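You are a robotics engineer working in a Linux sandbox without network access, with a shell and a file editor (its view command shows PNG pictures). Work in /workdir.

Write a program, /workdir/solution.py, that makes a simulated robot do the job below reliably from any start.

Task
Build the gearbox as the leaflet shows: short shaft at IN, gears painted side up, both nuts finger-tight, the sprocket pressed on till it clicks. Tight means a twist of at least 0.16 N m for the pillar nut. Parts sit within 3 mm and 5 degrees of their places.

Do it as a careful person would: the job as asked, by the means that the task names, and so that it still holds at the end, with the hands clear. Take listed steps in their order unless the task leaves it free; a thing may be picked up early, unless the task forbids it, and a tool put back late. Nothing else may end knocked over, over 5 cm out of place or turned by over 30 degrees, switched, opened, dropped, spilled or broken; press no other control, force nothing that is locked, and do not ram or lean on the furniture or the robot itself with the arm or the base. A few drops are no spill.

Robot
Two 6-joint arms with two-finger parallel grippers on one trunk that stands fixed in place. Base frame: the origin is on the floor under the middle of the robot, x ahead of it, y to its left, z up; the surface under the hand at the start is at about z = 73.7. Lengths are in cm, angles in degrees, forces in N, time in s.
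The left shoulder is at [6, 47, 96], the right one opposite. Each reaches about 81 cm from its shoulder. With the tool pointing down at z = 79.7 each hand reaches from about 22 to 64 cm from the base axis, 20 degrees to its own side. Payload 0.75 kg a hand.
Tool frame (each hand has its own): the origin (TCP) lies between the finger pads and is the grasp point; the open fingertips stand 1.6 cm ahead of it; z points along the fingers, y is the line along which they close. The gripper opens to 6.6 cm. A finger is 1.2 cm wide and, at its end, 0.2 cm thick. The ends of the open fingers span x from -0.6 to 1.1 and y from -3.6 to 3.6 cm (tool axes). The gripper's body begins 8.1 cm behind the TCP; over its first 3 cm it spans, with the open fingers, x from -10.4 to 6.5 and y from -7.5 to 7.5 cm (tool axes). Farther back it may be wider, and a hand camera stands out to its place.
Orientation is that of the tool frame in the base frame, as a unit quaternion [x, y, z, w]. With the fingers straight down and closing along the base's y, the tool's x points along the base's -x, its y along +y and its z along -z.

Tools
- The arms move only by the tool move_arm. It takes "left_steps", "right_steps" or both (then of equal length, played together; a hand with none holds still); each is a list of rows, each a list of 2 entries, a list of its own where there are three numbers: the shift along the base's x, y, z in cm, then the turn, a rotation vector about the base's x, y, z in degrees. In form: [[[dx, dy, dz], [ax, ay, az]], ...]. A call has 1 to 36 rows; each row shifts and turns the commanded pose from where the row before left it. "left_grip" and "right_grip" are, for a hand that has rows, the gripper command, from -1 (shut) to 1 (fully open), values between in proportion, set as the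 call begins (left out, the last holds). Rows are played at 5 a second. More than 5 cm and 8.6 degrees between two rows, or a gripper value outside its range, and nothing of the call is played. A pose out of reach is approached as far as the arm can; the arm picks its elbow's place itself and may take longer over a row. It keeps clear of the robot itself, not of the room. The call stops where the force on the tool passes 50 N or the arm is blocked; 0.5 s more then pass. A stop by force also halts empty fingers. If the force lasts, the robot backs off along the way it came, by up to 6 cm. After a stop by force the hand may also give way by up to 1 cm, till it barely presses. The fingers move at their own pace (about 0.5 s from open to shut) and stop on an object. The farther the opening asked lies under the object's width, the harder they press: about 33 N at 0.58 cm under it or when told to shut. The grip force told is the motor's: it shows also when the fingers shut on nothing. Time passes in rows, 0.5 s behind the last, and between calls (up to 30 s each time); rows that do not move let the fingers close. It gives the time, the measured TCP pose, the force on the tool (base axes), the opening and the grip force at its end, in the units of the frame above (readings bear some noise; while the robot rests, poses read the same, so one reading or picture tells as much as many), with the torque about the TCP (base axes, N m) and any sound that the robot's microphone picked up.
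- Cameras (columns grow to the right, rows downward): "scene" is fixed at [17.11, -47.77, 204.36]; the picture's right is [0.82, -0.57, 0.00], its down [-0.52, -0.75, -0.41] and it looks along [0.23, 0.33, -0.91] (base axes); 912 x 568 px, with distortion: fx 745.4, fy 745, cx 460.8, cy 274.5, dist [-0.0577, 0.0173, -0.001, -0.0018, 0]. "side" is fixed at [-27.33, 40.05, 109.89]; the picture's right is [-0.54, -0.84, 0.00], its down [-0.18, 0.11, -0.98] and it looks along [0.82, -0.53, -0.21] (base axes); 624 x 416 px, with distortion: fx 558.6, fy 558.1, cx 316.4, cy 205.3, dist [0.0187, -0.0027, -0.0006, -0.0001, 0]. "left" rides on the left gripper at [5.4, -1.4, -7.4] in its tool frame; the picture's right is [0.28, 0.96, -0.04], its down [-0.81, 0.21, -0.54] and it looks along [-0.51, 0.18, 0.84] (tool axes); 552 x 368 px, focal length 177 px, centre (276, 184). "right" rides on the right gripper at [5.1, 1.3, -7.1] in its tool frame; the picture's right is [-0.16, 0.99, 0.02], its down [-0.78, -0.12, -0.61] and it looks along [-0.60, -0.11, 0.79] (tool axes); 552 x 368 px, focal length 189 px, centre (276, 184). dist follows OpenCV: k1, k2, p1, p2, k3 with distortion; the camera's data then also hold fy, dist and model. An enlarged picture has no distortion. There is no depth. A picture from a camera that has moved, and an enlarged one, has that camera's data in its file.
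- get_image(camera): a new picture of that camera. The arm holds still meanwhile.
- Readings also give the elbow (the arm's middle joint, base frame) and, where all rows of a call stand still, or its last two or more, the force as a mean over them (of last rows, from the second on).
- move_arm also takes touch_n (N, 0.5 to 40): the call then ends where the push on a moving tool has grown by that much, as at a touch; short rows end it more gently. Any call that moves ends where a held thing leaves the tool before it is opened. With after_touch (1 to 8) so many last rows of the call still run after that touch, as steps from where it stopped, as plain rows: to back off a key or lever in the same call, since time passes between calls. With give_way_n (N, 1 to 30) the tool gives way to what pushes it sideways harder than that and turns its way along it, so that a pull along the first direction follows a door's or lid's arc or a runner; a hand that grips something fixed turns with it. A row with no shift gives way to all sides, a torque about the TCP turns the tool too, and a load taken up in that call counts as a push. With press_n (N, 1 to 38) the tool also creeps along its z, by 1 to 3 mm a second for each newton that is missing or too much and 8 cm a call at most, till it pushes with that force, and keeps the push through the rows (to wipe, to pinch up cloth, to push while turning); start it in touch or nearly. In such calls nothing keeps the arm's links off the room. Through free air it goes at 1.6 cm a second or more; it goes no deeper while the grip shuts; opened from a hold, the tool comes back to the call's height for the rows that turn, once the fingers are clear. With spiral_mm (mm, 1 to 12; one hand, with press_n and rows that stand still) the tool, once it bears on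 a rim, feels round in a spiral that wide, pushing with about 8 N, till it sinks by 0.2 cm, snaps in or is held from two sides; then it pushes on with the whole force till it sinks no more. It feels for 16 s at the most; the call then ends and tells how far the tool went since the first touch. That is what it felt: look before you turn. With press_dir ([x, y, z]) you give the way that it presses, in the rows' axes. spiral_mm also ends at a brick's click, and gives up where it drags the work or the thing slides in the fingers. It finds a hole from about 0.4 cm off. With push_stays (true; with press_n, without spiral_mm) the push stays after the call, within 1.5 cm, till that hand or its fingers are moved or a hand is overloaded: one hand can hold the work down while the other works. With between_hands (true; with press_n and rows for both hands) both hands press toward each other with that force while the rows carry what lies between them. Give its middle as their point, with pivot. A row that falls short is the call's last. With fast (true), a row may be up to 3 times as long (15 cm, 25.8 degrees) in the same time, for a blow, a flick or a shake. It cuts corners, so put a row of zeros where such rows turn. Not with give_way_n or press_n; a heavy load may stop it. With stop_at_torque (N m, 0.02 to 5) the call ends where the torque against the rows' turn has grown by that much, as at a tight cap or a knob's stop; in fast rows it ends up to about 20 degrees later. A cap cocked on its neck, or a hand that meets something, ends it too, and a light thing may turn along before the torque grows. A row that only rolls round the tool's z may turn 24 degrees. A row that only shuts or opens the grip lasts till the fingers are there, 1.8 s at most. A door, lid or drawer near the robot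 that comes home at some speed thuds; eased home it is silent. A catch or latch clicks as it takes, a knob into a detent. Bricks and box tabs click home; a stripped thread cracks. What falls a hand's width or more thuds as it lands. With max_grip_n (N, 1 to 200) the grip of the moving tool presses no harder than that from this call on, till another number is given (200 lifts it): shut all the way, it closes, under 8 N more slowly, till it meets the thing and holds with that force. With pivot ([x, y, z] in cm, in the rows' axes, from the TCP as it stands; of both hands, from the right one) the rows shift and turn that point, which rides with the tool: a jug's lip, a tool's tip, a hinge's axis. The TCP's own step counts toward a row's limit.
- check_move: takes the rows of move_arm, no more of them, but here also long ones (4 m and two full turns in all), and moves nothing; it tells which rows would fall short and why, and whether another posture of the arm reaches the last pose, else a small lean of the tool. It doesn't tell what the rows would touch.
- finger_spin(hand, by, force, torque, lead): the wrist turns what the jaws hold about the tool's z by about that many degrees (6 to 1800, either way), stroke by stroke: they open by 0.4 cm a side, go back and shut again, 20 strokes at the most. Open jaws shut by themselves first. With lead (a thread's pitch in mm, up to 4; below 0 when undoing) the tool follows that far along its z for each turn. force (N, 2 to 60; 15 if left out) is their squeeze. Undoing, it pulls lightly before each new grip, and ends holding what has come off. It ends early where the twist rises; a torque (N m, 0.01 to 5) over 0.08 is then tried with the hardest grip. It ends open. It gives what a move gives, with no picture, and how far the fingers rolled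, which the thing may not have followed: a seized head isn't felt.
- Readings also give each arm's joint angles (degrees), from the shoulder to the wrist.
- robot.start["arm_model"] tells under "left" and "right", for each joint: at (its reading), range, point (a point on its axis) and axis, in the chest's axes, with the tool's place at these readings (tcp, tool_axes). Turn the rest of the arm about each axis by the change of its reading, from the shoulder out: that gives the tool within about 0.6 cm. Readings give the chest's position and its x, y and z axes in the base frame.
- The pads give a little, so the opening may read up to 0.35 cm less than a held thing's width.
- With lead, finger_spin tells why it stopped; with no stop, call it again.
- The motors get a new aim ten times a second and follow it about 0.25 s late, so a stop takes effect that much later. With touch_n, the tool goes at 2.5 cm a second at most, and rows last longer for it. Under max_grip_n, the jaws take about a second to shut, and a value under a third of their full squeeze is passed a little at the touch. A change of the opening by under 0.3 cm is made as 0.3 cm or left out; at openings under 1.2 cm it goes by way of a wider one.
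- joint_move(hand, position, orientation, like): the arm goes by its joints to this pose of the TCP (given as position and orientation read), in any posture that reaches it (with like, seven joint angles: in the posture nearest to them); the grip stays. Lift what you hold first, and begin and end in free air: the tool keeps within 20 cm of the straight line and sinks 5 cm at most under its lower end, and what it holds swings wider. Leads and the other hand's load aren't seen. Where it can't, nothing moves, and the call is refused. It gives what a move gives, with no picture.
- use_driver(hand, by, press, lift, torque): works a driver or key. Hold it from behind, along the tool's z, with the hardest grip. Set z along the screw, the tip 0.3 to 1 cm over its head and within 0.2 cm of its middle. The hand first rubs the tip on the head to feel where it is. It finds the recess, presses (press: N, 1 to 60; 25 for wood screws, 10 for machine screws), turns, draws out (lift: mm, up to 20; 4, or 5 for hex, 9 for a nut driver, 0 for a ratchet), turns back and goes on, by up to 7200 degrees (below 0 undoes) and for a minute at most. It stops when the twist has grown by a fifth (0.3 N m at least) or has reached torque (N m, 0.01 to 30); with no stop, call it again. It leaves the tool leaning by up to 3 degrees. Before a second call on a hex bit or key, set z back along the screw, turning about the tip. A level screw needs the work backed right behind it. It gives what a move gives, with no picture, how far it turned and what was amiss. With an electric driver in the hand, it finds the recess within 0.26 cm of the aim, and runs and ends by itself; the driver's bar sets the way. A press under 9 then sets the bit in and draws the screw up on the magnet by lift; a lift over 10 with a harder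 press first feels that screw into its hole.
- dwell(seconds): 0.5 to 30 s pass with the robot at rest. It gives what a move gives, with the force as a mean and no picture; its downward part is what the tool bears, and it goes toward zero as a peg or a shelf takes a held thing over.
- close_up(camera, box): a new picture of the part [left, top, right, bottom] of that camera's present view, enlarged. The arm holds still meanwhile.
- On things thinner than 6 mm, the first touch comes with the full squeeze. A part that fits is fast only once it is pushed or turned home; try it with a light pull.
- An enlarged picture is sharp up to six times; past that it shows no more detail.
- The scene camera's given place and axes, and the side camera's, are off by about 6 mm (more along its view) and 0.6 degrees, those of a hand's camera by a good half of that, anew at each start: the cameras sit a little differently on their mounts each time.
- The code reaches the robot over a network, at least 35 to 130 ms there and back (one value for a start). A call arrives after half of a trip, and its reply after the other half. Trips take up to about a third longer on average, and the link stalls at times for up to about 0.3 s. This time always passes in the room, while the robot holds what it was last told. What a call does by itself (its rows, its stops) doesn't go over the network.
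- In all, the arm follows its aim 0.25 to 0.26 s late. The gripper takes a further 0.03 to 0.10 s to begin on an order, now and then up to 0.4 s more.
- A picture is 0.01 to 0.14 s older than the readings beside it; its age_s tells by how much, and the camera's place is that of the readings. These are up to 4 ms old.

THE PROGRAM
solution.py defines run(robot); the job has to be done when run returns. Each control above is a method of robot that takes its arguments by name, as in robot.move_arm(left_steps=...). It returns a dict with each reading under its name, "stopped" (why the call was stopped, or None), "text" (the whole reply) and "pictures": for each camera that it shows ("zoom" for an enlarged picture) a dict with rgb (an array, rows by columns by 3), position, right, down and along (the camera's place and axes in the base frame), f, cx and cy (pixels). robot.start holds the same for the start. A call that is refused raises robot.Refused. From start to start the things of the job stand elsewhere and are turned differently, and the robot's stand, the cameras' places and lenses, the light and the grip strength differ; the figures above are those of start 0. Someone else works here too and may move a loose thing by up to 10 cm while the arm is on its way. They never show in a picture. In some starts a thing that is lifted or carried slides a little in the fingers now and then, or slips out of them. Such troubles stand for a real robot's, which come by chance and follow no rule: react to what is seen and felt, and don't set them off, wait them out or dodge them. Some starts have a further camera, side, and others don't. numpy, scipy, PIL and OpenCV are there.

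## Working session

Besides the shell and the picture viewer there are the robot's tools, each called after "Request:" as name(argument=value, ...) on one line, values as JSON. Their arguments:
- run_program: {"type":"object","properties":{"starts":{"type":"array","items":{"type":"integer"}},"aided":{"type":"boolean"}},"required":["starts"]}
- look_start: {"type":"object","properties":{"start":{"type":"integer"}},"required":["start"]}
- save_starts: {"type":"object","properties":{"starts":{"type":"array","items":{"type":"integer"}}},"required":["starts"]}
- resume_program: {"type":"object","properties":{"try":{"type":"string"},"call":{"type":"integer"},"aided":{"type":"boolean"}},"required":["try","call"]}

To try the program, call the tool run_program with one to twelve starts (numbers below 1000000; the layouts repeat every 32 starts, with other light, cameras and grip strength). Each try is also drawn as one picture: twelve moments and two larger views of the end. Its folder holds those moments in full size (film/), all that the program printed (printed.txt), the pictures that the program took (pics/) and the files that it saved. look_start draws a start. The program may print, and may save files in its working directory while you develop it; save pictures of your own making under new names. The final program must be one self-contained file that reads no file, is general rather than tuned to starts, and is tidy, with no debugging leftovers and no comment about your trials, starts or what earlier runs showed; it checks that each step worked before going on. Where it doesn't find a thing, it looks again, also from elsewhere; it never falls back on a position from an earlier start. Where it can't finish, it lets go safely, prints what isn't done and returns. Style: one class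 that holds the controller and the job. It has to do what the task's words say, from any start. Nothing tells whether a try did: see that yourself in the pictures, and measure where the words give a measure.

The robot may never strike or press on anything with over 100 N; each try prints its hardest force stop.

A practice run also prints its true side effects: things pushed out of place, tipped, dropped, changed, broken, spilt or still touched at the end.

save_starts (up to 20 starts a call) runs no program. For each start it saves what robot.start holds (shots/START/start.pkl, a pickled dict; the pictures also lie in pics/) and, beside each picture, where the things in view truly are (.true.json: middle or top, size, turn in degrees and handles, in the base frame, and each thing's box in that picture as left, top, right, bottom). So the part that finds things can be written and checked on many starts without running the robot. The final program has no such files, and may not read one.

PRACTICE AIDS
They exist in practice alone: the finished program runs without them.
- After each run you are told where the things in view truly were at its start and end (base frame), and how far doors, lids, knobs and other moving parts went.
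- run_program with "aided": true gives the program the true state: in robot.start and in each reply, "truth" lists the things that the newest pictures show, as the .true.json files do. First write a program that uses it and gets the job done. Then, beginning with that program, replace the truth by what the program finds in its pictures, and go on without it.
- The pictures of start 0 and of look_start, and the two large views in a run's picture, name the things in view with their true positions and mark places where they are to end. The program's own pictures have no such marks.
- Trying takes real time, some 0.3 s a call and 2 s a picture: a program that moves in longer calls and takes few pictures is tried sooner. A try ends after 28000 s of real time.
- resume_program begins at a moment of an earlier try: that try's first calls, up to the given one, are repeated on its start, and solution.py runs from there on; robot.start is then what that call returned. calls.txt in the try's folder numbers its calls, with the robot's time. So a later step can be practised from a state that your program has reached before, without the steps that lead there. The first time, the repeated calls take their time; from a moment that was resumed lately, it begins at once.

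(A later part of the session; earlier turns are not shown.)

```bash
cd /workdir && ls -la . src dev runs && wc -l src/*.py
```

```text
.:
total 244
drwxr-xr-x  9 agent agent  4096 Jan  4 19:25 .
drwxr-xr-x 22 root  root   4096 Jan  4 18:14 ..
-rw-r--r--  1 agent agent   610 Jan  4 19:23 build.py
-rw-r--r--  1 agent agent  1782 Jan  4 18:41 cal.py
-rw-r--r--  1 agent agent 49530 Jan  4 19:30 core.py
drwxr-xr-x  2 agent agent  4096 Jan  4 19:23 dev
-rw-r--r--  1 agent agent  2809 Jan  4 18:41 dl.py
-rw-r--r--  1 agent agent  3161 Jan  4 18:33 explib.py
-rw-r--r--  1 agent agent   608 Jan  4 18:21 mont.py
drwxr-xr-x  2 agent agent  4096 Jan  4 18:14 pics
drwxr-xr-x 30 agent agent  4096 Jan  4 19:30 runs
drwxr-xr-x 22 agent agent  4096 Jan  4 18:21 shots
-rwxr-xr-x  1 agent agent   234 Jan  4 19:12 show.sh
-rw-r--r--  1 agent agent 55022 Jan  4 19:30 solution.py
drwxr-xr-x  2 agent agent  4096 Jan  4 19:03 src
drwxr-xr-x  3 agent agent  4096 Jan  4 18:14 start0
-rw-r--r--  1 agent agent  1087 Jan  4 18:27 stats.py
-rw-r--r--  1 agent agent  1619 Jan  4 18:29 t1.py
-rw-r--r--  1 agent agent   927 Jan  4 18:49 t10.py
-rw-r--r--  1 agent agent  1218 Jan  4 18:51 t11.py
-rw-r--r--  1 agent agent  1236 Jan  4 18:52 t12.py
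-rw-r--r--  1 agent agent  3772 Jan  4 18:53 t13.py
-rw-r--r--  1 agent agent  1477 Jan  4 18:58 t14.py
-rw-r--r--  1 agent agent   627 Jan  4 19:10 t15.py
-rw-r--r--  1 agent agent  1196 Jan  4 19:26 t16.py
-rw-r--r--  1 agent agent  1489 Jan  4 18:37 t2.py
-rw-r--r--  1 agent agent  1993 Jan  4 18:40 t3.py
-rw-r--r--  1 agent agent  2211 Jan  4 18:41 t4.py
-rw-r--r--  1 agent agent  3075 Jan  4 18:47 t5.py
-rw-r--r--  1 agent agent   673 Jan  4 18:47 t6.py
-rw-r--r--  1 agent agent  3439 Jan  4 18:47 t7.py
-rw-r--r--  1 agent agent  1541 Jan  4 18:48 t8.py
-rw-r--r--  1 agent agent  1750 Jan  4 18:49 t9.py
drwxr-xr-x  2 agent agent  4096 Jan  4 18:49 tmp

dev:
total 32
drwxr-xr-x 2 agent agent 4096 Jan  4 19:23 .
drwxr-xr-x 9 agent agent 4096 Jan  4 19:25 ..
-rw-r--r-- 1 agent agent 2580 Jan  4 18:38 collect.py
-rw-r--r-- 1 agent agent 4540 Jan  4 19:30 dev.py
-rw-r--r-- 1 agent agent  761 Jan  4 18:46 fingers.py
-rw-r--r-- 1 agent agent 1003 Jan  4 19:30 phys1.py
-rw-r--r-- 1 agent agent  835 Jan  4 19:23 stiff.py

runs:
total 120
drwxr-xr-x 30 agent agent 4096 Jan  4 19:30 .
drwxr-xr-x  9 agent agent 4096 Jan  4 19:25 ..
drwxr-xr-x  4 agent agent 4096 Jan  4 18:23 003_start0
drwxr-xr-x  4 agent agent 4096 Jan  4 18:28 004_start0
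drwxr-xr-x  4 agent agent 4096 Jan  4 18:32 005_start0
drwxr-xr-x  4 agent agent 4096 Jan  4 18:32 005_start1
drwxr-xr-x  4 agent agent 4096 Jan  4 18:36 006_start0
drwxr-xr-x  4 agent agent 4096 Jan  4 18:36 006_start14
drwxr-xr-x  4 agent agent 4096 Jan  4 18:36 006_start3
drwxr-xr-x  4 agent agent 4096 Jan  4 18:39 007_start0
drwxr-xr-x  4 agent agent 4096 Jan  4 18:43 008_start1
drwxr-xr-x  4 agent agent 4096 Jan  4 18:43 008_start10
drwxr-xr-x  4 agent agent 4096 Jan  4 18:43 008_start14
drwxr-xr-x  4 agent agent 4096 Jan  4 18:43 008_start18
drwxr-xr-x  4 agent agent 4096 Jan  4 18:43 008_start5
drwxr-xr-x  4 agent agent 4096 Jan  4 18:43 008_start8
drwxr-xr-x  4 agent agent 4096 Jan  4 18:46 009_start0
drwxr-xr-x  4 agent agent 4096 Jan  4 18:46 009_start1
drwxr-xr-x  4 agent agent 4096 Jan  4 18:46 009_start10
drwxr-xr-x  4 agent agent 4096 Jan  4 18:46 009_start14
drwxr-xr-x  4 agent agent 4096 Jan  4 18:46 009_start18
drwxr-xr-x  4 agent agent 4096 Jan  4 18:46 009_start5
drwxr-xr-x  4 agent agent 4096 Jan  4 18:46 009_start8
drwxr-xr-x  4 agent agent 4096 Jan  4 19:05 010_start0
drwxr-xr-x  4 agent agent 4096 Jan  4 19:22 011_start0
drwxr-xr-x  4 agent agent 4096 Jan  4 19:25 012_start5
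drwxr-xr-x  4 agent agent 4096 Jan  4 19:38 013_start0
drwxr-xr-x  4 agent agent 4096 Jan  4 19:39 013_start10
drwxr-xr-x  4 agent agent 4096 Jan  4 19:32 013_start14
drwxr-xr-x  4 agent agent 4096 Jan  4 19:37 013_start5

src:
total 76
drwxr-xr-x 2 agent agent  4096 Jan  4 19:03 .
drwxr-xr-x 9 agent agent  4096 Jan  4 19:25 ..
-rw-r--r-- 1 agent agent   653 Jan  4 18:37 10_head.py
-rw-r--r-- 1 agent agent  1214 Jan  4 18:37 20_math.py
-rw-r--r-- 1 agent agent 10741 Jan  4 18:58 25_edges.py
-rw-r--r-- 1 agent agent  6263 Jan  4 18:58 30_models.py
-rw-r--r-- 1 agent agent 10382 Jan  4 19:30 40_motion.py
-rw-r--r-- 1 agent agent  6680 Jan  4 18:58 45_sight.py
-rw-r--r-- 1 agent agent  5520 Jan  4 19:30 50_plan.py
-rw-r--r-- 1 agent agent  8026 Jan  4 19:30 60_hand.py
-rw-r--r-- 1 agent agent    51 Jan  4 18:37 99_tail.py
   17 src/10_head.py
   53 src/20_math.py
  202 src/25_edges.py
  112 src/30_models.py
  195 src/40_motion.py
  115 src/45_sight.py
   96 src/50_plan.py
  142 src/60_hand.py
    3 src/99_tail.py
  935 total
```

```bash
cd /workdir && cat src/10_head.py src/20_math.py src/25_edges.py
```

```text
"""Builds the gearbox of the leaflet.  Lengths are in cm, angles in degrees.

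The housing lies at the edge of the arms' reach, so parts are held with the tool leaning about its
closing line and the hand camera on top, from where it looks straight down on the fingertips.  The
arms' readings are only a first guess: every grasp and every fit is lined up by matching the edges
of the parts and of the housing in the hand camera's pictures.
"""
from types import SimpleNamespace as Record

import cv2
import numpy as np
from scipy import ndimage
from scipy.spatial.transform import Rotation

SIDE = {"left": 1, "right": -1}
UP = np.array([0.0, 0.0, 1.0])


def turn(vector):
    return cv2.Rodrigues(np.radians(np.asarray(vector, float)))[0]


def turn_of(matrix):
    return Rotation.from_matrix(matrix[:3, :3]).as_rotvec(degrees=True)


def pose(place=(0, 0, 0), axes=np.eye(3)):
    frame = np.eye(4)
    frame[:3, :3], frame[:3, 3] = axes, place
    return frame


def about_y(angle):
    return pose(axes=turn([0, angle, 0]))


def about_z(angle):
    return pose(axes=turn([0, 0, angle]))


def inverse(frame):
    return pose(-frame[:3, :3].T @ frame[:3, 3], frame[:3, :3].T)


def carry(frame, points):
    return np.asarray(points, float) @ frame[:3, :3].T + frame[:3, 3]


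def raised(frame, height):
    return pose(UP * height) @ frame


def heading(vector):
    return np.degrees(np.arctan2(vector[1], vector[0]))


def wrap(angle, period=360):
    return (angle + period / 2) % period - period / 2


def length(vectors):
    return np.linalg.norm(vectors, axis=-1)


def between(first, second, share):
    """The pose that lies a share of the way from the first pose to the second."""
    swing = turn_of(second @ inverse(first))
    place = first[:3, 3] + share * (second[:3, 3] - first[:3, 3])
    return pose(place, turn(share * swing) @ first[:3, :3])


# An edge model has a row for each sample: its point, its tangent (the inside lies to the left, seen
# from above) and the colour mix in which the inside is the brighter side.
ANY, LIGHT, DARK = (0, 0, 0), (0.33, 0.34, 0.33), (-0.33, -0.34, -0.33)
RED, YELLOW, BLUE = (0.7, -0.4, -0.3), (0.45, 0.25, -0.7), (-0.45, -0.25, 0.7)


def edge_rows(points, tangents, tone):
    return np.hstack([points, np.broadcast_to(tangents, points.shape), np.broadcast_to(tone, points.shape)])


def circle(radius, z, tone=ANY, centre=(0, 0), count=36):
    angle = np.arange(count) * 2 * np.pi / count
    out = np.stack([np.cos(angle), np.sin(angle), 0 * angle], 1)
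    return edge_rows(radius * out + [*centre, z], np.cross(UP, out), tone)


def line(start, end, tone=ANY, count=10):
    start, end = np.array(start, float), np.array(end, float)
    shares = (np.arange(count)[:, None] + 0.5) / count
    return edge_rows(start + shares * (end - start), (end - start) / length(end - start), tone)


def oblong(half_x, half_y, z, tone=ANY, centre=(0, 0), trim=0.0, counts=(10, 20)):
    rows = []
    for sign in (1, -1):
        for ends, count in zip(([[half_x - trim, half_y], [trim - half_x, half_y]],
                                [[half_x, trim - half_y], [half_x, half_y - trim]]), counts):
            rows.append(line(*[(*(sign * np.array(end) + centre), z) for end in ends], tone, count))
    return np.vstack(rows)


def flanks(radius, low, high, eye, tone=ANY, centre=(0, 0), count=8):
    """The two outlines of an upright cylinder."""
    toward = eye[:2] - centre
    spread = np.degrees(np.arccos(min(1.0, radius / max(length(toward), 1e-6))))
    rows = []
    for sign, ends in ((1, (low, high)), (-1, (high, low))):
        foot = turn([0, 0, heading(toward) + sign * spread])[:2, 0] * radius + centre
        rows.append(line((*foot, ends[0]), (*foot, ends[1]), tone, count if spread > 25 else 0))
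    return np.vstack(rows)


def solid(x, y, radius, low, high, half=(0, 0), yaw=0):
    """An upright prism: a rectangle of the given half sides, grown all round by the radius."""
    return np.array([x, y, radius, low, high, *half, yaw], float)


def set_up(solids, frame, scale):
    """The solids of a thing, scaled and moved to its pose."""
    moved = np.array(solids) * ([scale] * 7 + [1])
    moved[:, :2] = carry(frame, moved[:, :3] * [1, 1, 0])[:, :2]
    return moved + [0, 0, 0, frame[2, 3], frame[2, 3], 0, 0, heading(frame[:3, 0])]


def outside(solids, points):
    """How far the points lie beside and above each solid, with the solids along the last axis."""
    x, y, radius, _, high, half_x, half_y, yaw = np.transpose(solids)
    dx, dy = points[..., 0] - x, points[..., 1] - y
    cos, sin = np.cos(np.radians(yaw)), np.sin(np.radians(yaw))
    u, v = np.abs(cos * dx + sin * dy) - half_x, np.abs(cos * dy - sin * dx) - half_y
    beside = np.hypot(np.maximum(u, 0), np.maximum(v, 0)) + np.minimum(np.maximum(u, v), 0) - radius
    return beside, points[..., 2] - high


def in_sight(rows, eye, solids):
    """The rows of an edge model that no solid hides."""
    if not len(solids):
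        return rows
    solids = np.array(solids)
    start, ray = rows[:, None, :3], (eye - rows[:, :3])[:, None]
    low, high = (np.clip((solids[:, k] - start[..., 2]) / ray[..., 2], 0, 1) for k in (3, 4))
    shares = low + np.linspace(0, 1, 9)[:, None, None] * (high - low)
    beside = outside(solids, start + shares[..., None] * ray)[0]
    return rows[~((beside < -0.02) & (high - low > 0.004)).any((0, 2))]


def view_of(picture):
    axes = np.stack([picture["right"], picture["down"], picture["along"]], 1)
    image = cv2.GaussianBlur(picture["rgb"].astype(np.float32), (0, 0), 0.8)
    return Record(image=image, frame=pose(picture["position"], Rotation.from_matrix(axes).as_matrix()),
                  focal=np.array([picture["f"], picture.get("fy", picture["f"])]),
                  centre=np.array([picture["cx"], picture["cy"]]) - 0.5,
                  usable=np.ones(image.shape[:2], np.uint8))


def project(view, points):
    """Pixels of points that are given in the camera's frame."""
    return points[..., :2] / np.maximum(points[..., 2:], 0.3) * view.focal + view.centre


def sample(image, pixels):
    flat = pixels.reshape(-1, pixels.shape[-2], 2).astype(np.float32)
    values = cv2.remap(image, flat, None, cv2.INTER_LINEAR, borderMode=cv2.BORDER_REPLICATE)
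    return values.reshape(pixels.shape[:-1] + image.shape[2:])


def visible(view, pixels, margin=3):
    height, width = view.usable.shape
    inside = (pixels > margin).all(-1) & (pixels < [width - 1 - margin, height - 1 - margin]).all(-1)
    index = np.clip(np.round(pixels), 0, [width - 1, height - 1]).astype(int)
    return inside & (view.usable[index[..., 1], index[..., 0]] > 0)


def draw_model(view, rows, frame):
    """Pixels, outward normals and rows of the model's samples that lie in the usable picture."""
    points = carry(frame, rows[:, :3])
    pixels = project(view, points)
    along = project(view, points + 0.01 * rows[:, 3:6] @ frame[:3, :3].T) - pixels
    along /= length(along)[:, None] + 1e-9
    keep = visible(view, pixels) & (points[:, 2] > 1)
    return pixels[keep], along[keep, ::-1] * [-1, 1], rows[keep]


def contrast(change, tones):
    """Strength of colour changes in the wanted mix; any change counts where no mix is given."""
    return np.where(tones.any(-1), (change * tones).sum(-1), 0.58 * length(change))


def find_edges(view, pixels, normals, tones, reach):
    """Offset along each normal to the likeliest edge, and its strength."""
    steps = np.arange(-int(reach) - 2, int(reach) + 3)
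    across = np.array([-2.0, 0.0, 2.0])[:, None, None, None] * (normals[:, ::-1] * [1, -1])[:, None]
    colours = sample(view.image, pixels[:, None] + steps[:, None] * normals[:, None] + across).mean(0)
    response = contrast(colours[:, :-2] - colours[:, 2:], tones[:, None])
    left, middle, right = response[:, :-2], response[:, 1:-1], response[:, 2:]
    peaks = np.where((middle >= left) & (middle > right), np.maximum(middle, 0), 0)
    best = np.argmax(np.sqrt(peaks) * np.exp(-(steps[2:-2] / reach) ** 2), 1)
    left, middle, right, peak = (a[np.arange(len(best)), best] for a in (left, middle, right, peaks))
    return steps[2:-2][best] + np.clip(0.5 * (right - left) / (2 * middle - left - right + 1e-6), -0.5, 0.5), peak


def fit_edges(views, model, frame, freedom, reaches=(8, 5, 3, 2), prior=None):
    """Refines a thing's pose in the camera's frame.  `model` gives its edges as seen from a point, and
    `freedom` says how far it may shift and turn from the prior, along and about its own axes."""
    prior = frame if prior is None else prior
    pull = np.diag(1 / np.square(freedom))
    support, normal_matrix = 0.0, pull
    for reach in reaches:
        rows = model(inverse(frame)[:3, 3])
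        slopes, offsets, strengths = [np.zeros((0, 6))], [[]], [[]]
        for view in views:
            pixels, normals, seen = draw_model(view, rows, frame)
            if not len(seen):
                continue
            offset, strength = find_edges(view, pixels, normals, seen[:, 6:9], reach)
            points = carry(frame, seen[:, :3])
            side = normals * view.focal / points[:, 2:]
            way = np.column_stack([side, -(side * points[:, :2]).sum(1) / points[:, 2]]) @ frame[:3, :3]
            slopes.append(np.hstack([way, np.radians(np.cross(seen[:, :3], way))]))
            offsets.append(offset)
            strengths.append(strength)
        slopes, offsets, strengths = np.vstack(slopes), np.hstack(offsets), np.hstack(strengths)
        if len(offsets) < 12:
            return Record(frame=frame, support=0.0, count=0, spread=np.diag(np.square(freedom)))
        drift = inverse(prior) @ frame
        drift = np.r_[drift[:3, 3], turn_of(drift)]
        step = np.zeros(6)
        for width in (reach, 0.6 * reach, 0.4 * reach, 0.3 * reach):
            weights = 0.5 * strengths ** 2 / (strengths ** 2 + 60) / (1 + ((offsets - slopes @ step) / width) ** 2) ** 2
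            normal_matrix = slopes.T * weights @ slopes + pull
            step = np.linalg.solve(normal_matrix, slopes.T @ (weights * offsets) - pull @ drift)
        frame = frame @ pose(step[:3], turn(step[3:]))
        support = np.mean((np.abs(offsets - slopes @ step) < 1.0) & (strengths > 4))
    return Record(frame=frame, support=support, count=len(offsets), spread=np.linalg.inv(normal_matrix))


def plan_of(views, frame, half, step):
    """The pictures laid onto the xy plane of a frame, as far as `half` from its origin; later ones lie on top."""
    counts = np.round(np.broadcast_to(half, 2) / step).astype(int)
    grid = np.mgrid[-counts[0]:counts[0] + 1, -counts[1]:counts[1] + 1, :1][..., 0].transpose(1, 2, 0) * step
    image, seen = np.zeros(grid.shape, np.float32), np.zeros(grid.shape[:2], bool)
    for view in views:
        pixels = project(view, carry(frame, grid))
        blur = 0.4 * step * view.focal[0] / max(frame[2, 3], 1)
        inside = visible(view, pixels)
        image[inside] = sample(cv2.GaussianBlur(view.image, (0, 0), blur), pixels)[inside]
        seen |= inside
    seen = ndimage.binary_erosion(seen)
    return Record(image=image, slopes=np.array(np.gradient(image, axis=(0, 1))) * seen[..., None], seen=seen,
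                  grid=grid, step=step, eye=inverse(frame)[:3, 3], layers={})


def match_edges(plan, rows):
    """For each place of a plan, the share of the model's edges that show if the model is shifted there."""
    flat = [plan.eye[:2] + (points[:, :2] - plan.eye[:2]) * plan.eye[2] / (plan.eye[2] - points[:, 2:])
            for points in (rows[:, :3], rows[:, :3] + 0.01 * rows[:, 3:6])]
    sectors = np.round((heading((flat[1] - flat[0]).T) + 90) / 15).astype(int) % 24
    total, count = np.zeros((2, *plan.seen.shape), np.float32)
    for shift, sector, tone in zip(np.round(flat[0] / plan.step).astype(int), sectors, rows[:, 6:9]):
        key = (sector, *tone)
        if key not in plan.layers:
            slopes = (plan.slopes @ tone.astype(np.float32))[..., None] if tone.any() else 0.58 * plan.slopes
            inward = np.tensordot(turn([0, 0, 15 * sector])[:2, 0].astype(np.float32), slopes, 1)
            agreement = (inward * (np.abs(inward) if tone.any() else inward)).sum(-1) / ((slopes ** 2).sum((0, 3)) + 6)
            plan.layers[key] = np.maximum(agreement, 0) ** 2
        source, target = (tuple(slice(max(k, 0), max(size + min(k, 0), 0)) for k, size in zip(way, total.shape))
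                          for way in (shift, -shift))
        total[target] += plan.layers[key][source]
        count[target] += plan.seen[source]
    return total / np.maximum(count, 0.6 * len(rows) + 1)
```

```bash
cd /workdir && cat src/30_models.py src/40_motion.py
```

```text
# The kit's measures hold at its largest size; the scale of the kit at hand is measured.  The housing's
# frame lies on the table under its middle, with y pointing to IN.
IN, OUT, STUD = 2.1, -2.1, 7.4
DECK, PILLAR_TOP, STUD_TOP = 3.2, 8.3, 10.7
HOUSING_SOLIDS = [solid(0, 0, 0, 0, 0.5, (5.7, 11.2)), solid(0, 0, 0.5, 0, 2.7, (3.67, 8.29)),
                  solid(0, 0, 0, 0, DECK, (3.7, 8.3))]
HOUSING_SOLIDS += [solid(0, y, 1.09, DECK, PILLAR_TOP - 0.03) for y in (STUD, -STUD)]
HOUSING_SOLIDS += [solid(0, y, 0.38, PILLAR_TOP, STUD_TOP - 0.1) for y in (STUD, -STUD)]
HOUSING_SOLIDS += [solid(x, y, 0.5, 0, 0.95) for x in (4.755, -4.755) for y in (10.255, -10.255)]
RIB_SOLID = solid(0, 0, 0, 0, 2.75, (4.7, 7.7))
HOLDER_SOLIDS = [solid(0, 0, 0, 0, 2.55, (1.8, 5.0)), solid(0, 0, 0, 0, 0.55, (3.7, 1.15))]


def housing_edges(eye):
    rows = [oblong(5.7, 11.2, 0.5, ANY, trim=0.3), oblong(4.17, 8.79, 2.74, LIGHT, trim=0.8)]
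    for sign in (1, -1):
        seat, pillar = (0, sign * IN), (0, sign * STUD)
        rows += [circle(0.51, 0.95, LIGHT, (sign * 4.755, y), 12) for y in (10.255, -10.255)]
        rows += [circle(1.485, DECK, YELLOW, seat), circle(0.72, DECK, BLUE, seat, 16),
                 circle(1.092, 8.28, ANY, pillar, 24), flanks(1.092, DECK, 8.28, eye, ANY, pillar),
                 circle(0.4, 10.6, ANY, pillar, 12), flanks(0.38, 8.3, 10.1, eye, DARK, pillar)]
        for y in np.arange(-3, 4) * 2.5:
            for ends in ([[4.68, -0.1], [4.68, 0.1]], [[4.3, -0.18], [4.55, -0.18]], [[4.55, 0.18], [4.3, 0.18]]):
                rows.append(line(*[(sign * dx, y + sign * dy, 2.75) for dx, dy in ends], LIGHT, 1))
    return np.vstack(rows)


def holder_edges(eye):
    rows = [oblong(1.81, 5.02, 2.55, YELLOW, trim=0.2)]
    for sign in (1, -1):
        rows += [circle(0.95, 2.88, BLUE, (0, sign * 2.8), 16), circle(0.46, 0.57, LIGHT, (sign * 3.0, 0), 12)]
    return np.vstack(rows)


def shaft_kind(name, height):
    def edges(eye):
        return np.vstack([circle(0.95, 2.47), circle(0.45, height, LIGHT, count=24), circle(0.6, height - 0.15),
                          flanks(0.6, 2.5, height - 0.2, eye, count=14), flanks(0.6, 0.2, 2.2, eye, count=4)])
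    return Record(name=name, shape="shaft", edges=edges, height=height, width=1.2, nip=height - 1.7, period=0,
                  solids=[solid(0, 0, 0.59, 0, height - 0.15), solid(0, 0, 0.95, 2.2, 2.47)])


def gear_kind(name, teeth, tone):
    rows = np.vstack([circle(0.07 * teeth - 0.214, 1.11, tone, count=48), circle(0.96, 1.25, np.negative(tone)),
                      circle(0.722, 1.4, DARK, count=24)])
    return Record(name=name, shape="gear", edges=lambda eye: rows, height=1.4, width=0.14 * teeth, nip=0.55,
                  period=0, tone=tone, solids=[solid(0, 0, 0.07 * teeth + 0.12, 0.3, 1.1), solid(0, 0, 0.95, 0, 1.25)])


def bearing_kind():
    rows = np.vstack([circle(1.4, 1.16), circle(1.166, 1.3, DARK), circle(0.904, 1.3, LIGHT),
                      circle(0.62, 1.2, DARK, count=24)])
    return Record(name="bearing", shape="bearing", edges=lambda eye: rows, height=1.3, width=2.8, nip=0.5,
                  period=0, solids=[solid(0, 0, 1.4, 0, 1.16)])


def plate_kind():
    rows = np.vstack([oblong(2.08, 8.56, 1.2, LIGHT, trim=0.2, counts=(8, 30))]
                     + [circle(1.505, 1.2, DARK, (0, y), 30) for y in (IN, OUT)]
                     + [circle(0.585, 1.2, DARK, (0, y), 20) for y in (STUD, -STUD)])
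    return Record(name="plate", shape="plate", edges=lambda eye: rows, height=1.2, width=4.2, nip=0.5,
                  period=180, solids=[solid(0, 0, 0, 0, 1.2, (2.1, 8.6))])


def nut_kind():
    rows = np.vstack([circle(0.622, 1.4, LIGHT), circle(0.397, 1.4, DARK), circle(0.845, 0.1, YELLOW)])
    return Record(name="nut", shape="nut", edges=lambda eye: rows, height=1.4, width=1.5, nip=0.7,
                  period=0, solids=[solid(0, 0, 0.72, 0.3, 1.35), solid(0, 0, 0.84, 0, 0.1)])


def sprocket_kind():
    rows = [circle(0.623, 1.4, DARK), circle(1.171, 1.5, LIGHT)]
    for angle in np.arange(14) * 360 / 14:
        for ends, count in (([[1.75, -0.32, 0.5], [2.05, -0.22, 0.5]], 2), ([[2.32, -0.1, 0.4], [2.32, 0.1, 0.4]], 1),
                            ([[2.05, 0.22, 0.5], [1.75, 0.32, 0.5]], 2)):
            rows.append(line(*carry(about_z(angle), ends), ANY, count))
    rows = np.vstack(rows)
    return Record(name="sprocket", shape="sprocket", edges=lambda eye: rows, height=1.5, width=2.5, nip=0.85,
                  period=360 / 14, solids=[solid(0, 0, 2.3, 0, 0.4), solid(0, 0, 1.25, 0, 1.4)])


def finger_corners(opening, sign, back):
    """A finger's cross-section at some distance from its tip: near outer, near inner, far inner, far outer."""
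    near, far = 0.809 + 0.196 * back, -0.186 - 0.353 * back
    inner, outer = sign * (opening / 2 + np.array([-0.011 + 0.098 * back, 0.16 + 0.448 * back]))
    return np.array([[x, y, 1.634 - back] for x, y in ((near, outer), (near, inner), (far, inner), (far, outer))])


def finger_edges(opening):
    rows = []
    for sign in (1, -1):
        tip, root = finger_corners(opening, sign, 0), finger_corners(opening, sign, 2.5)
        for ends, count in (((root[0], tip[0]), 16), ((tip[1], tip[2]), 6), ((tip[2], root[2]), 16)):
            rows.append(line(*ends[::sign], DARK, count))
    return np.vstack(rows)


def gripper_balls(opening, camera):
    """Balls (x, y, z, radius) in the tool's frame that cover the gripper, with a margin away from the tips."""
    balls = [(*camera, 2.2)]
    for sign in (1, -1):
        for back in (0, 0.5, 1, 1.6, 2.3, 3, 3.8, 4.6, 5.4):
            corners = finger_corners(opening, sign, back)
            balls += [(*point, 0.05 * back) for point in np.vstack([corners, (corners + np.roll(corners, 1, 0)) / 2])]
        balls += [(x, sign * (opening / 2 + 2), z, 1.6) for x in (-1.6, 0, 1.6) for z in (-4.8, -6.8)]
        balls += [(x, sign * y, -9.2, 1.7) for x in (-1.8, 0, 1.8) for y in (0.9, 2.7, 4.6, 6.5)]
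        balls += [(x, sign * 1.2, z, 1.7) for x, z in ((-3.5, -11.5), (-6, -12.8), (-8, -12), (-10.1, -10.9),
                                                       (-10.8, -12.3), (-8.5, -14))]
    balls += [(0, 0, z, 4) for z in (-13, -16.5, -20)]
    return np.array(balls)


NIP = np.array([0.25, 0, 1.634])
STIFFNESS = np.array([1.7, 2.5, 4.0, 0.45, 0.7, 0.36])
PARKED = np.array([88, -25, 115, 0, 90, 0.0])


def leaning(place, toward, lean):
    """The tool's pose with its fingertips at a place, pointing down and leaning toward a heading."""
    return pose(place) @ about_z(toward) @ about_y(-lean) @ np.diag([1.0, -1, -1, 1]) @ pose(-NIP)


class Setback(Exception):
    pass


class GearboxBuilder:
    def __init__(self, robot):
        self.robot = robot
        self.state = robot.start
        self.arms = [self.describe_arm(hand) for hand in SIDE]
        self.housing, self.scale = np.eye(4), 0.965
        self.doubt = np.diag(np.square([1, 1, 1, 1.5, 0.02] + 2 * [0.8, 0.8, 0.8, 2.2, 2.2, 2.2, 0, 0.3, 0.3, 0.3, 0.2, 0]))
        self.fixtures = []
        kinds = [(shaft_kind("short shaft", 8.45), IN, 1.0), (shaft_kind("long shaft", 10.05), OUT, 1.0),
                 (gear_kind("small red gear", 22, RED), IN, 3.5), (gear_kind("large red gear", 38, RED), OUT, 3.5),
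                 (gear_kind("large yellow gear", 36, YELLOW), IN, 4.9),
                 (gear_kind("small yellow gear", 24, YELLOW), OUT, 4.9),
                 (gear_kind("small blue gear", 25, BLUE), IN, 6.3), (gear_kind("large blue gear", 35, BLUE), OUT, 6.3),
                 (bearing_kind(), IN, 7.7), (bearing_kind(), OUT, 7.7), (plate_kind(), 0, PILLAR_TOP),
                 (nut_kind(), STUD, 9.5), (nut_kind(), -STUD, 9.5), (sprocket_kind(), OUT, 9.6)]
        self.parts = [Record(**vars(kind), seat=np.array([0, y, z]), frame=None, stage="loose") for kind, y, z in kinds]

    # ------------------------------------------------------------------ arms

    def call(self, name, **arguments):
        reply = getattr(self.robot, name)(**arguments)
        if "left_position" in reply:
            self.state = reply
        return reply

    def describe_arm(self, hand):
        model = self.robot.start["arm_model"][hand]
        points = np.array(model["point"])
        arm = Record(
            hand=hand, side=SIDE[hand], shoulder=points[1] + self.state["chest position"],
            limits=np.delete(model["range"], 2, 0), upper=length(points[3] - points[1]),
            fore=length(points[5] - points[3]), wrist=length(model["tcp"] - points[5]), crank=11.23,
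            errors=np.r_[np.zeros(7), 0.2, np.zeros(4)], bias=np.zeros(6), slack=np.zeros(6), effort=(0, 0),
            held=None, hold=None)
        arm.mount = inverse(self.reading(arm)) @ view_of(self.robot.start["pictures"][hand]).frame
        arm.command = self.reading(arm)
        return arm

    def start_arm(self, arm):
        """Folds the arm out of the scene camera's view with a move that also sets its commanded pose."""
        parked = self.forward(arm, PARKED)
        try:
            reply = self.call("joint_move", hand=arm.hand, position=parked[:3, 3].tolist(), like=np.insert(PARKED, 2, 0).tolist(),
                              orientation=Rotation.from_matrix(parked[:3, :3]).as_quat().tolist())
            arm.command = self.reading(arm) if reply["stopped"] else parked
        except self.robot.Refused:
            self.note("refused")
            self.swing_to(arm, PARKED)

    def reading(self, arm):
        axes = Rotation.from_quat(self.state[arm.hand + "_orientation"]).as_matrix()
        return pose(self.state[arm.hand + "_position"], axes)

    def opening(self, arm):
        return self.state[arm.hand + "_opening"]

    def motors(self, arm):
        solved = self.solve(arm, self.reading(arm))
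        return np.delete(self.state[arm.hand + "_joint angles"], 2) if solved is None else solved

    def angles(self, arm):
        """The true joint angles: those of the motors, with the measured errors added."""
        motors = self.motors(arm)
        return motors + arm.errors[:6] + arm.errors[6:] * self.loads(arm, motors)

    def tool(self, arm):
        return self.forward(arm, self.angles(arm))

    @staticmethod
    def links(arm, angles):
        """Frames of the shoulder, elbow, wrist and tool."""
        shoulder = pose(arm.shoulder) @ about_z(-arm.side * angles[0])
        elbow = shoulder @ about_y(angles[1] + arm.crank) @ pose(UP * arm.upper)
        wrist = elbow @ about_y(angles[2] - arm.crank) @ pose(UP * arm.fore) @ about_z(-arm.side * angles[3])
        tool = wrist @ about_y(angles[4]) @ pose(UP * arm.wrist) @ about_z(-arm.side * angles[5])
        return shoulder, elbow, wrist, tool

    def forward(self, arm, angles):
        return self.links(arm, angles)[3]

    @staticmethod
    def solve(arm, tool):
        """Joint angles that put the tool at a pose, or None beyond reach."""
        wrist = tool[:3, 3] - arm.wrist * tool[:3, 2] - arm.shoulder
        span = length(wrist)
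        if not 8 < span < arm.upper + arm.fore:
            return None
        bend = np.arccos((span ** 2 - arm.upper ** 2 - arm.fore ** 2) / (2 * arm.upper * arm.fore))
        rise = np.arccos((span ** 2 + arm.upper ** 2 - arm.fore ** 2) / (2 * arm.upper * span))
        upper, bend = np.degrees([np.arccos(wrist[2] / span) - rise, bend])
        rest = (about_z(heading(wrist)) @ about_y(upper + bend)).T @ tool
        return np.array([-arm.side * heading(wrist), upper - arm.crank, bend + arm.crank,
                         -arm.side * heading(rest[:2, 2]), np.degrees(np.arccos(np.clip(rest[2, 2], -1, 1))),
                         -arm.side * heading([-rest[2, 0], rest[2, 1]])])

    def loads(self, arm, angles):
        """The share of its greatest load that the arm's weight puts on each joint."""
        shoulder, elbow, wrist, tool = self.links(arm, angles)
        upper, fore, hand = (np.cross(UP, b[:3, 3] - a[:3, 3])
                             for a, b in ((shoulder, elbow), (elbow, wrist), (wrist, tool)))
        return np.array([0, (upper + 0.7 * fore + 0.22 * hand) @ shoulder[:3, 1] / 50,
                         (fore + 0.32 * hand) @ shoulder[:3, 1] / 32,
                         -arm.side * hand @ wrist[:3, 2] / 20, hand @ wrist[:3, 1] / 20, 0])

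    def give(self, arm, angles):
        """How far each joint sags under the arm's weight, and the half width of its friction band."""
        loads = self.loads(arm, angles)
        return loads * [0, 1.43, 0.7, 0.4, 0.24, 0], np.array([0.27, 0.2 + 0.67 * abs(loads[1]), 0.35, 0.17, 0.12, 0.25])

    def strain(self, arm, angles, push, twist):
        """How far the joints must be aimed past their places to push down (N) and twist about the upright (N m)."""
        shoulder, elbow, wrist, tool = self.links(arm, angles)
        axes = np.array([-arm.side * UP, shoulder[:3, 1], elbow[:3, 1],
                         -arm.side * wrist[:3, 2], wrist[:3, 1], -arm.side * tool[:3, 2]])
        levers = carry(tool, NIP) - [frame[:3, 3] for frame in (shoulder, shoulder, elbow, wrist, wrist, tool)]
        return (twist * axes[:, 2] - push * np.cross(axes, levers)[:, 2] / 100) / STIFFNESS

    def play(self, arm, path, grip=None, free=True, push=0, twist=0, **options):
        """Moves the joints along a path, aiming past it by as much as sag and friction hold them back."""
        previous = self.angles(arm)
        rows = []
        for angles, effort in zip(path, np.linspace(arm.effort, (push, twist), len(path) + 1)[1:]):
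            sag, band = self.give(arm, angles)
            strain = self.strain(arm, angles, *effort)
            arm.slack = np.clip(0.5 * arm.slack + (angles - previous) / 0.08, -1, 1)
            previous, arm.effort = angles, effort
            motors = angles - arm.errors[:6] - arm.errors[6:] * self.loads(arm, angles)
            aim = self.forward(arm, motors - sag - arm.bias + band * arm.slack + strain)
            shift, swing = aim[:3, 3] - arm.command[:3, 3], turn_of(aim @ inverse(arm.command))
            pieces = int(max(length(shift) / 4.8, length(swing) / 8.4)) + 1
            rows += [[(shift / pieces).tolist(), (swing / pieces).tolist()]] * pieces
            arm.command = aim
        if grip is not None:
            options[arm.hand + "_grip"] = float(np.clip(grip / 3.3 - 1, -1, 1))
        for first in range(0, len(rows), 36):
            reply = self.call("move_arm", **{arm.hand + "_steps": rows[first:first + 36]}, **options)
            if reply["stopped"]:
                arm.command = self.reading(arm)
                return reply
        if free and not any(arm.effort):
            miss = self.angles(arm) - previous
            beyond = miss - band * arm.slack - np.clip(miss - band * arm.slack, -band, band)
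            arm.bias = arm.bias + 0.5 * np.where(np.abs(arm.slack) > 0.9, miss, beyond)
        return reply

    def swing_to(self, arm, target, **options):
        """Moves by the joints to a set of joint angles."""
        return self.play(arm, self.sweep(self.angles(arm), target), **options)

    @staticmethod
    def sweep(start, end):
        count = int(np.abs(end - start) @ [1.6, 1.4, 1.0, 0.7, 0.7, 0.7] / 7) + 2
        return [start + share * (end - start) for share in np.linspace(0, 1, count + 1)[1:]]

    def straight(self, arm, start, end, step=1.0):
        count = int(max(length(end[:3, 3] - start[:3, 3]) / step, length(turn_of(end @ inverse(start))) / 5)) + 1
        path = [self.solve(arm, between(start, end, share)) for share in np.linspace(0, 1, count + 1)[1:]]
        if any(angles is None for angles in path):
            raise Setback("a move is out of reach")
        return path

    def slide_to(self, arm, target, step=1.0, **options):
        """Moves the tool along a straight line."""
        return self.play(arm, self.straight(arm, self.tool(arm), target, step), **options)

    def miss(self, arm, target, point=NIP):
        return carry(self.tool(arm), point) - carry(target, point)

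    def settle_at(self, arm, target, beside=0.1, above=0.1, point=NIP, tries=5):
        """Corrects the tool's pose in free air until a point that rides with it is where it should be."""
        for _ in range(tries):
            miss = self.miss(arm, target, point)
            if length(miss[:2]) < beside and abs(miss[2]) < above:
                return
            self.slide_to(arm, target)

    def set_grip(self, arm, width, **options):
        options[arm.hand + "_grip"] = float(np.clip(width / 3.3 - 1, -1, 1))
        return self.call("move_arm", **{arm.hand + "_steps": [[[0, 0, 0], [0, 0, 0]]] * 2}, **options)
```

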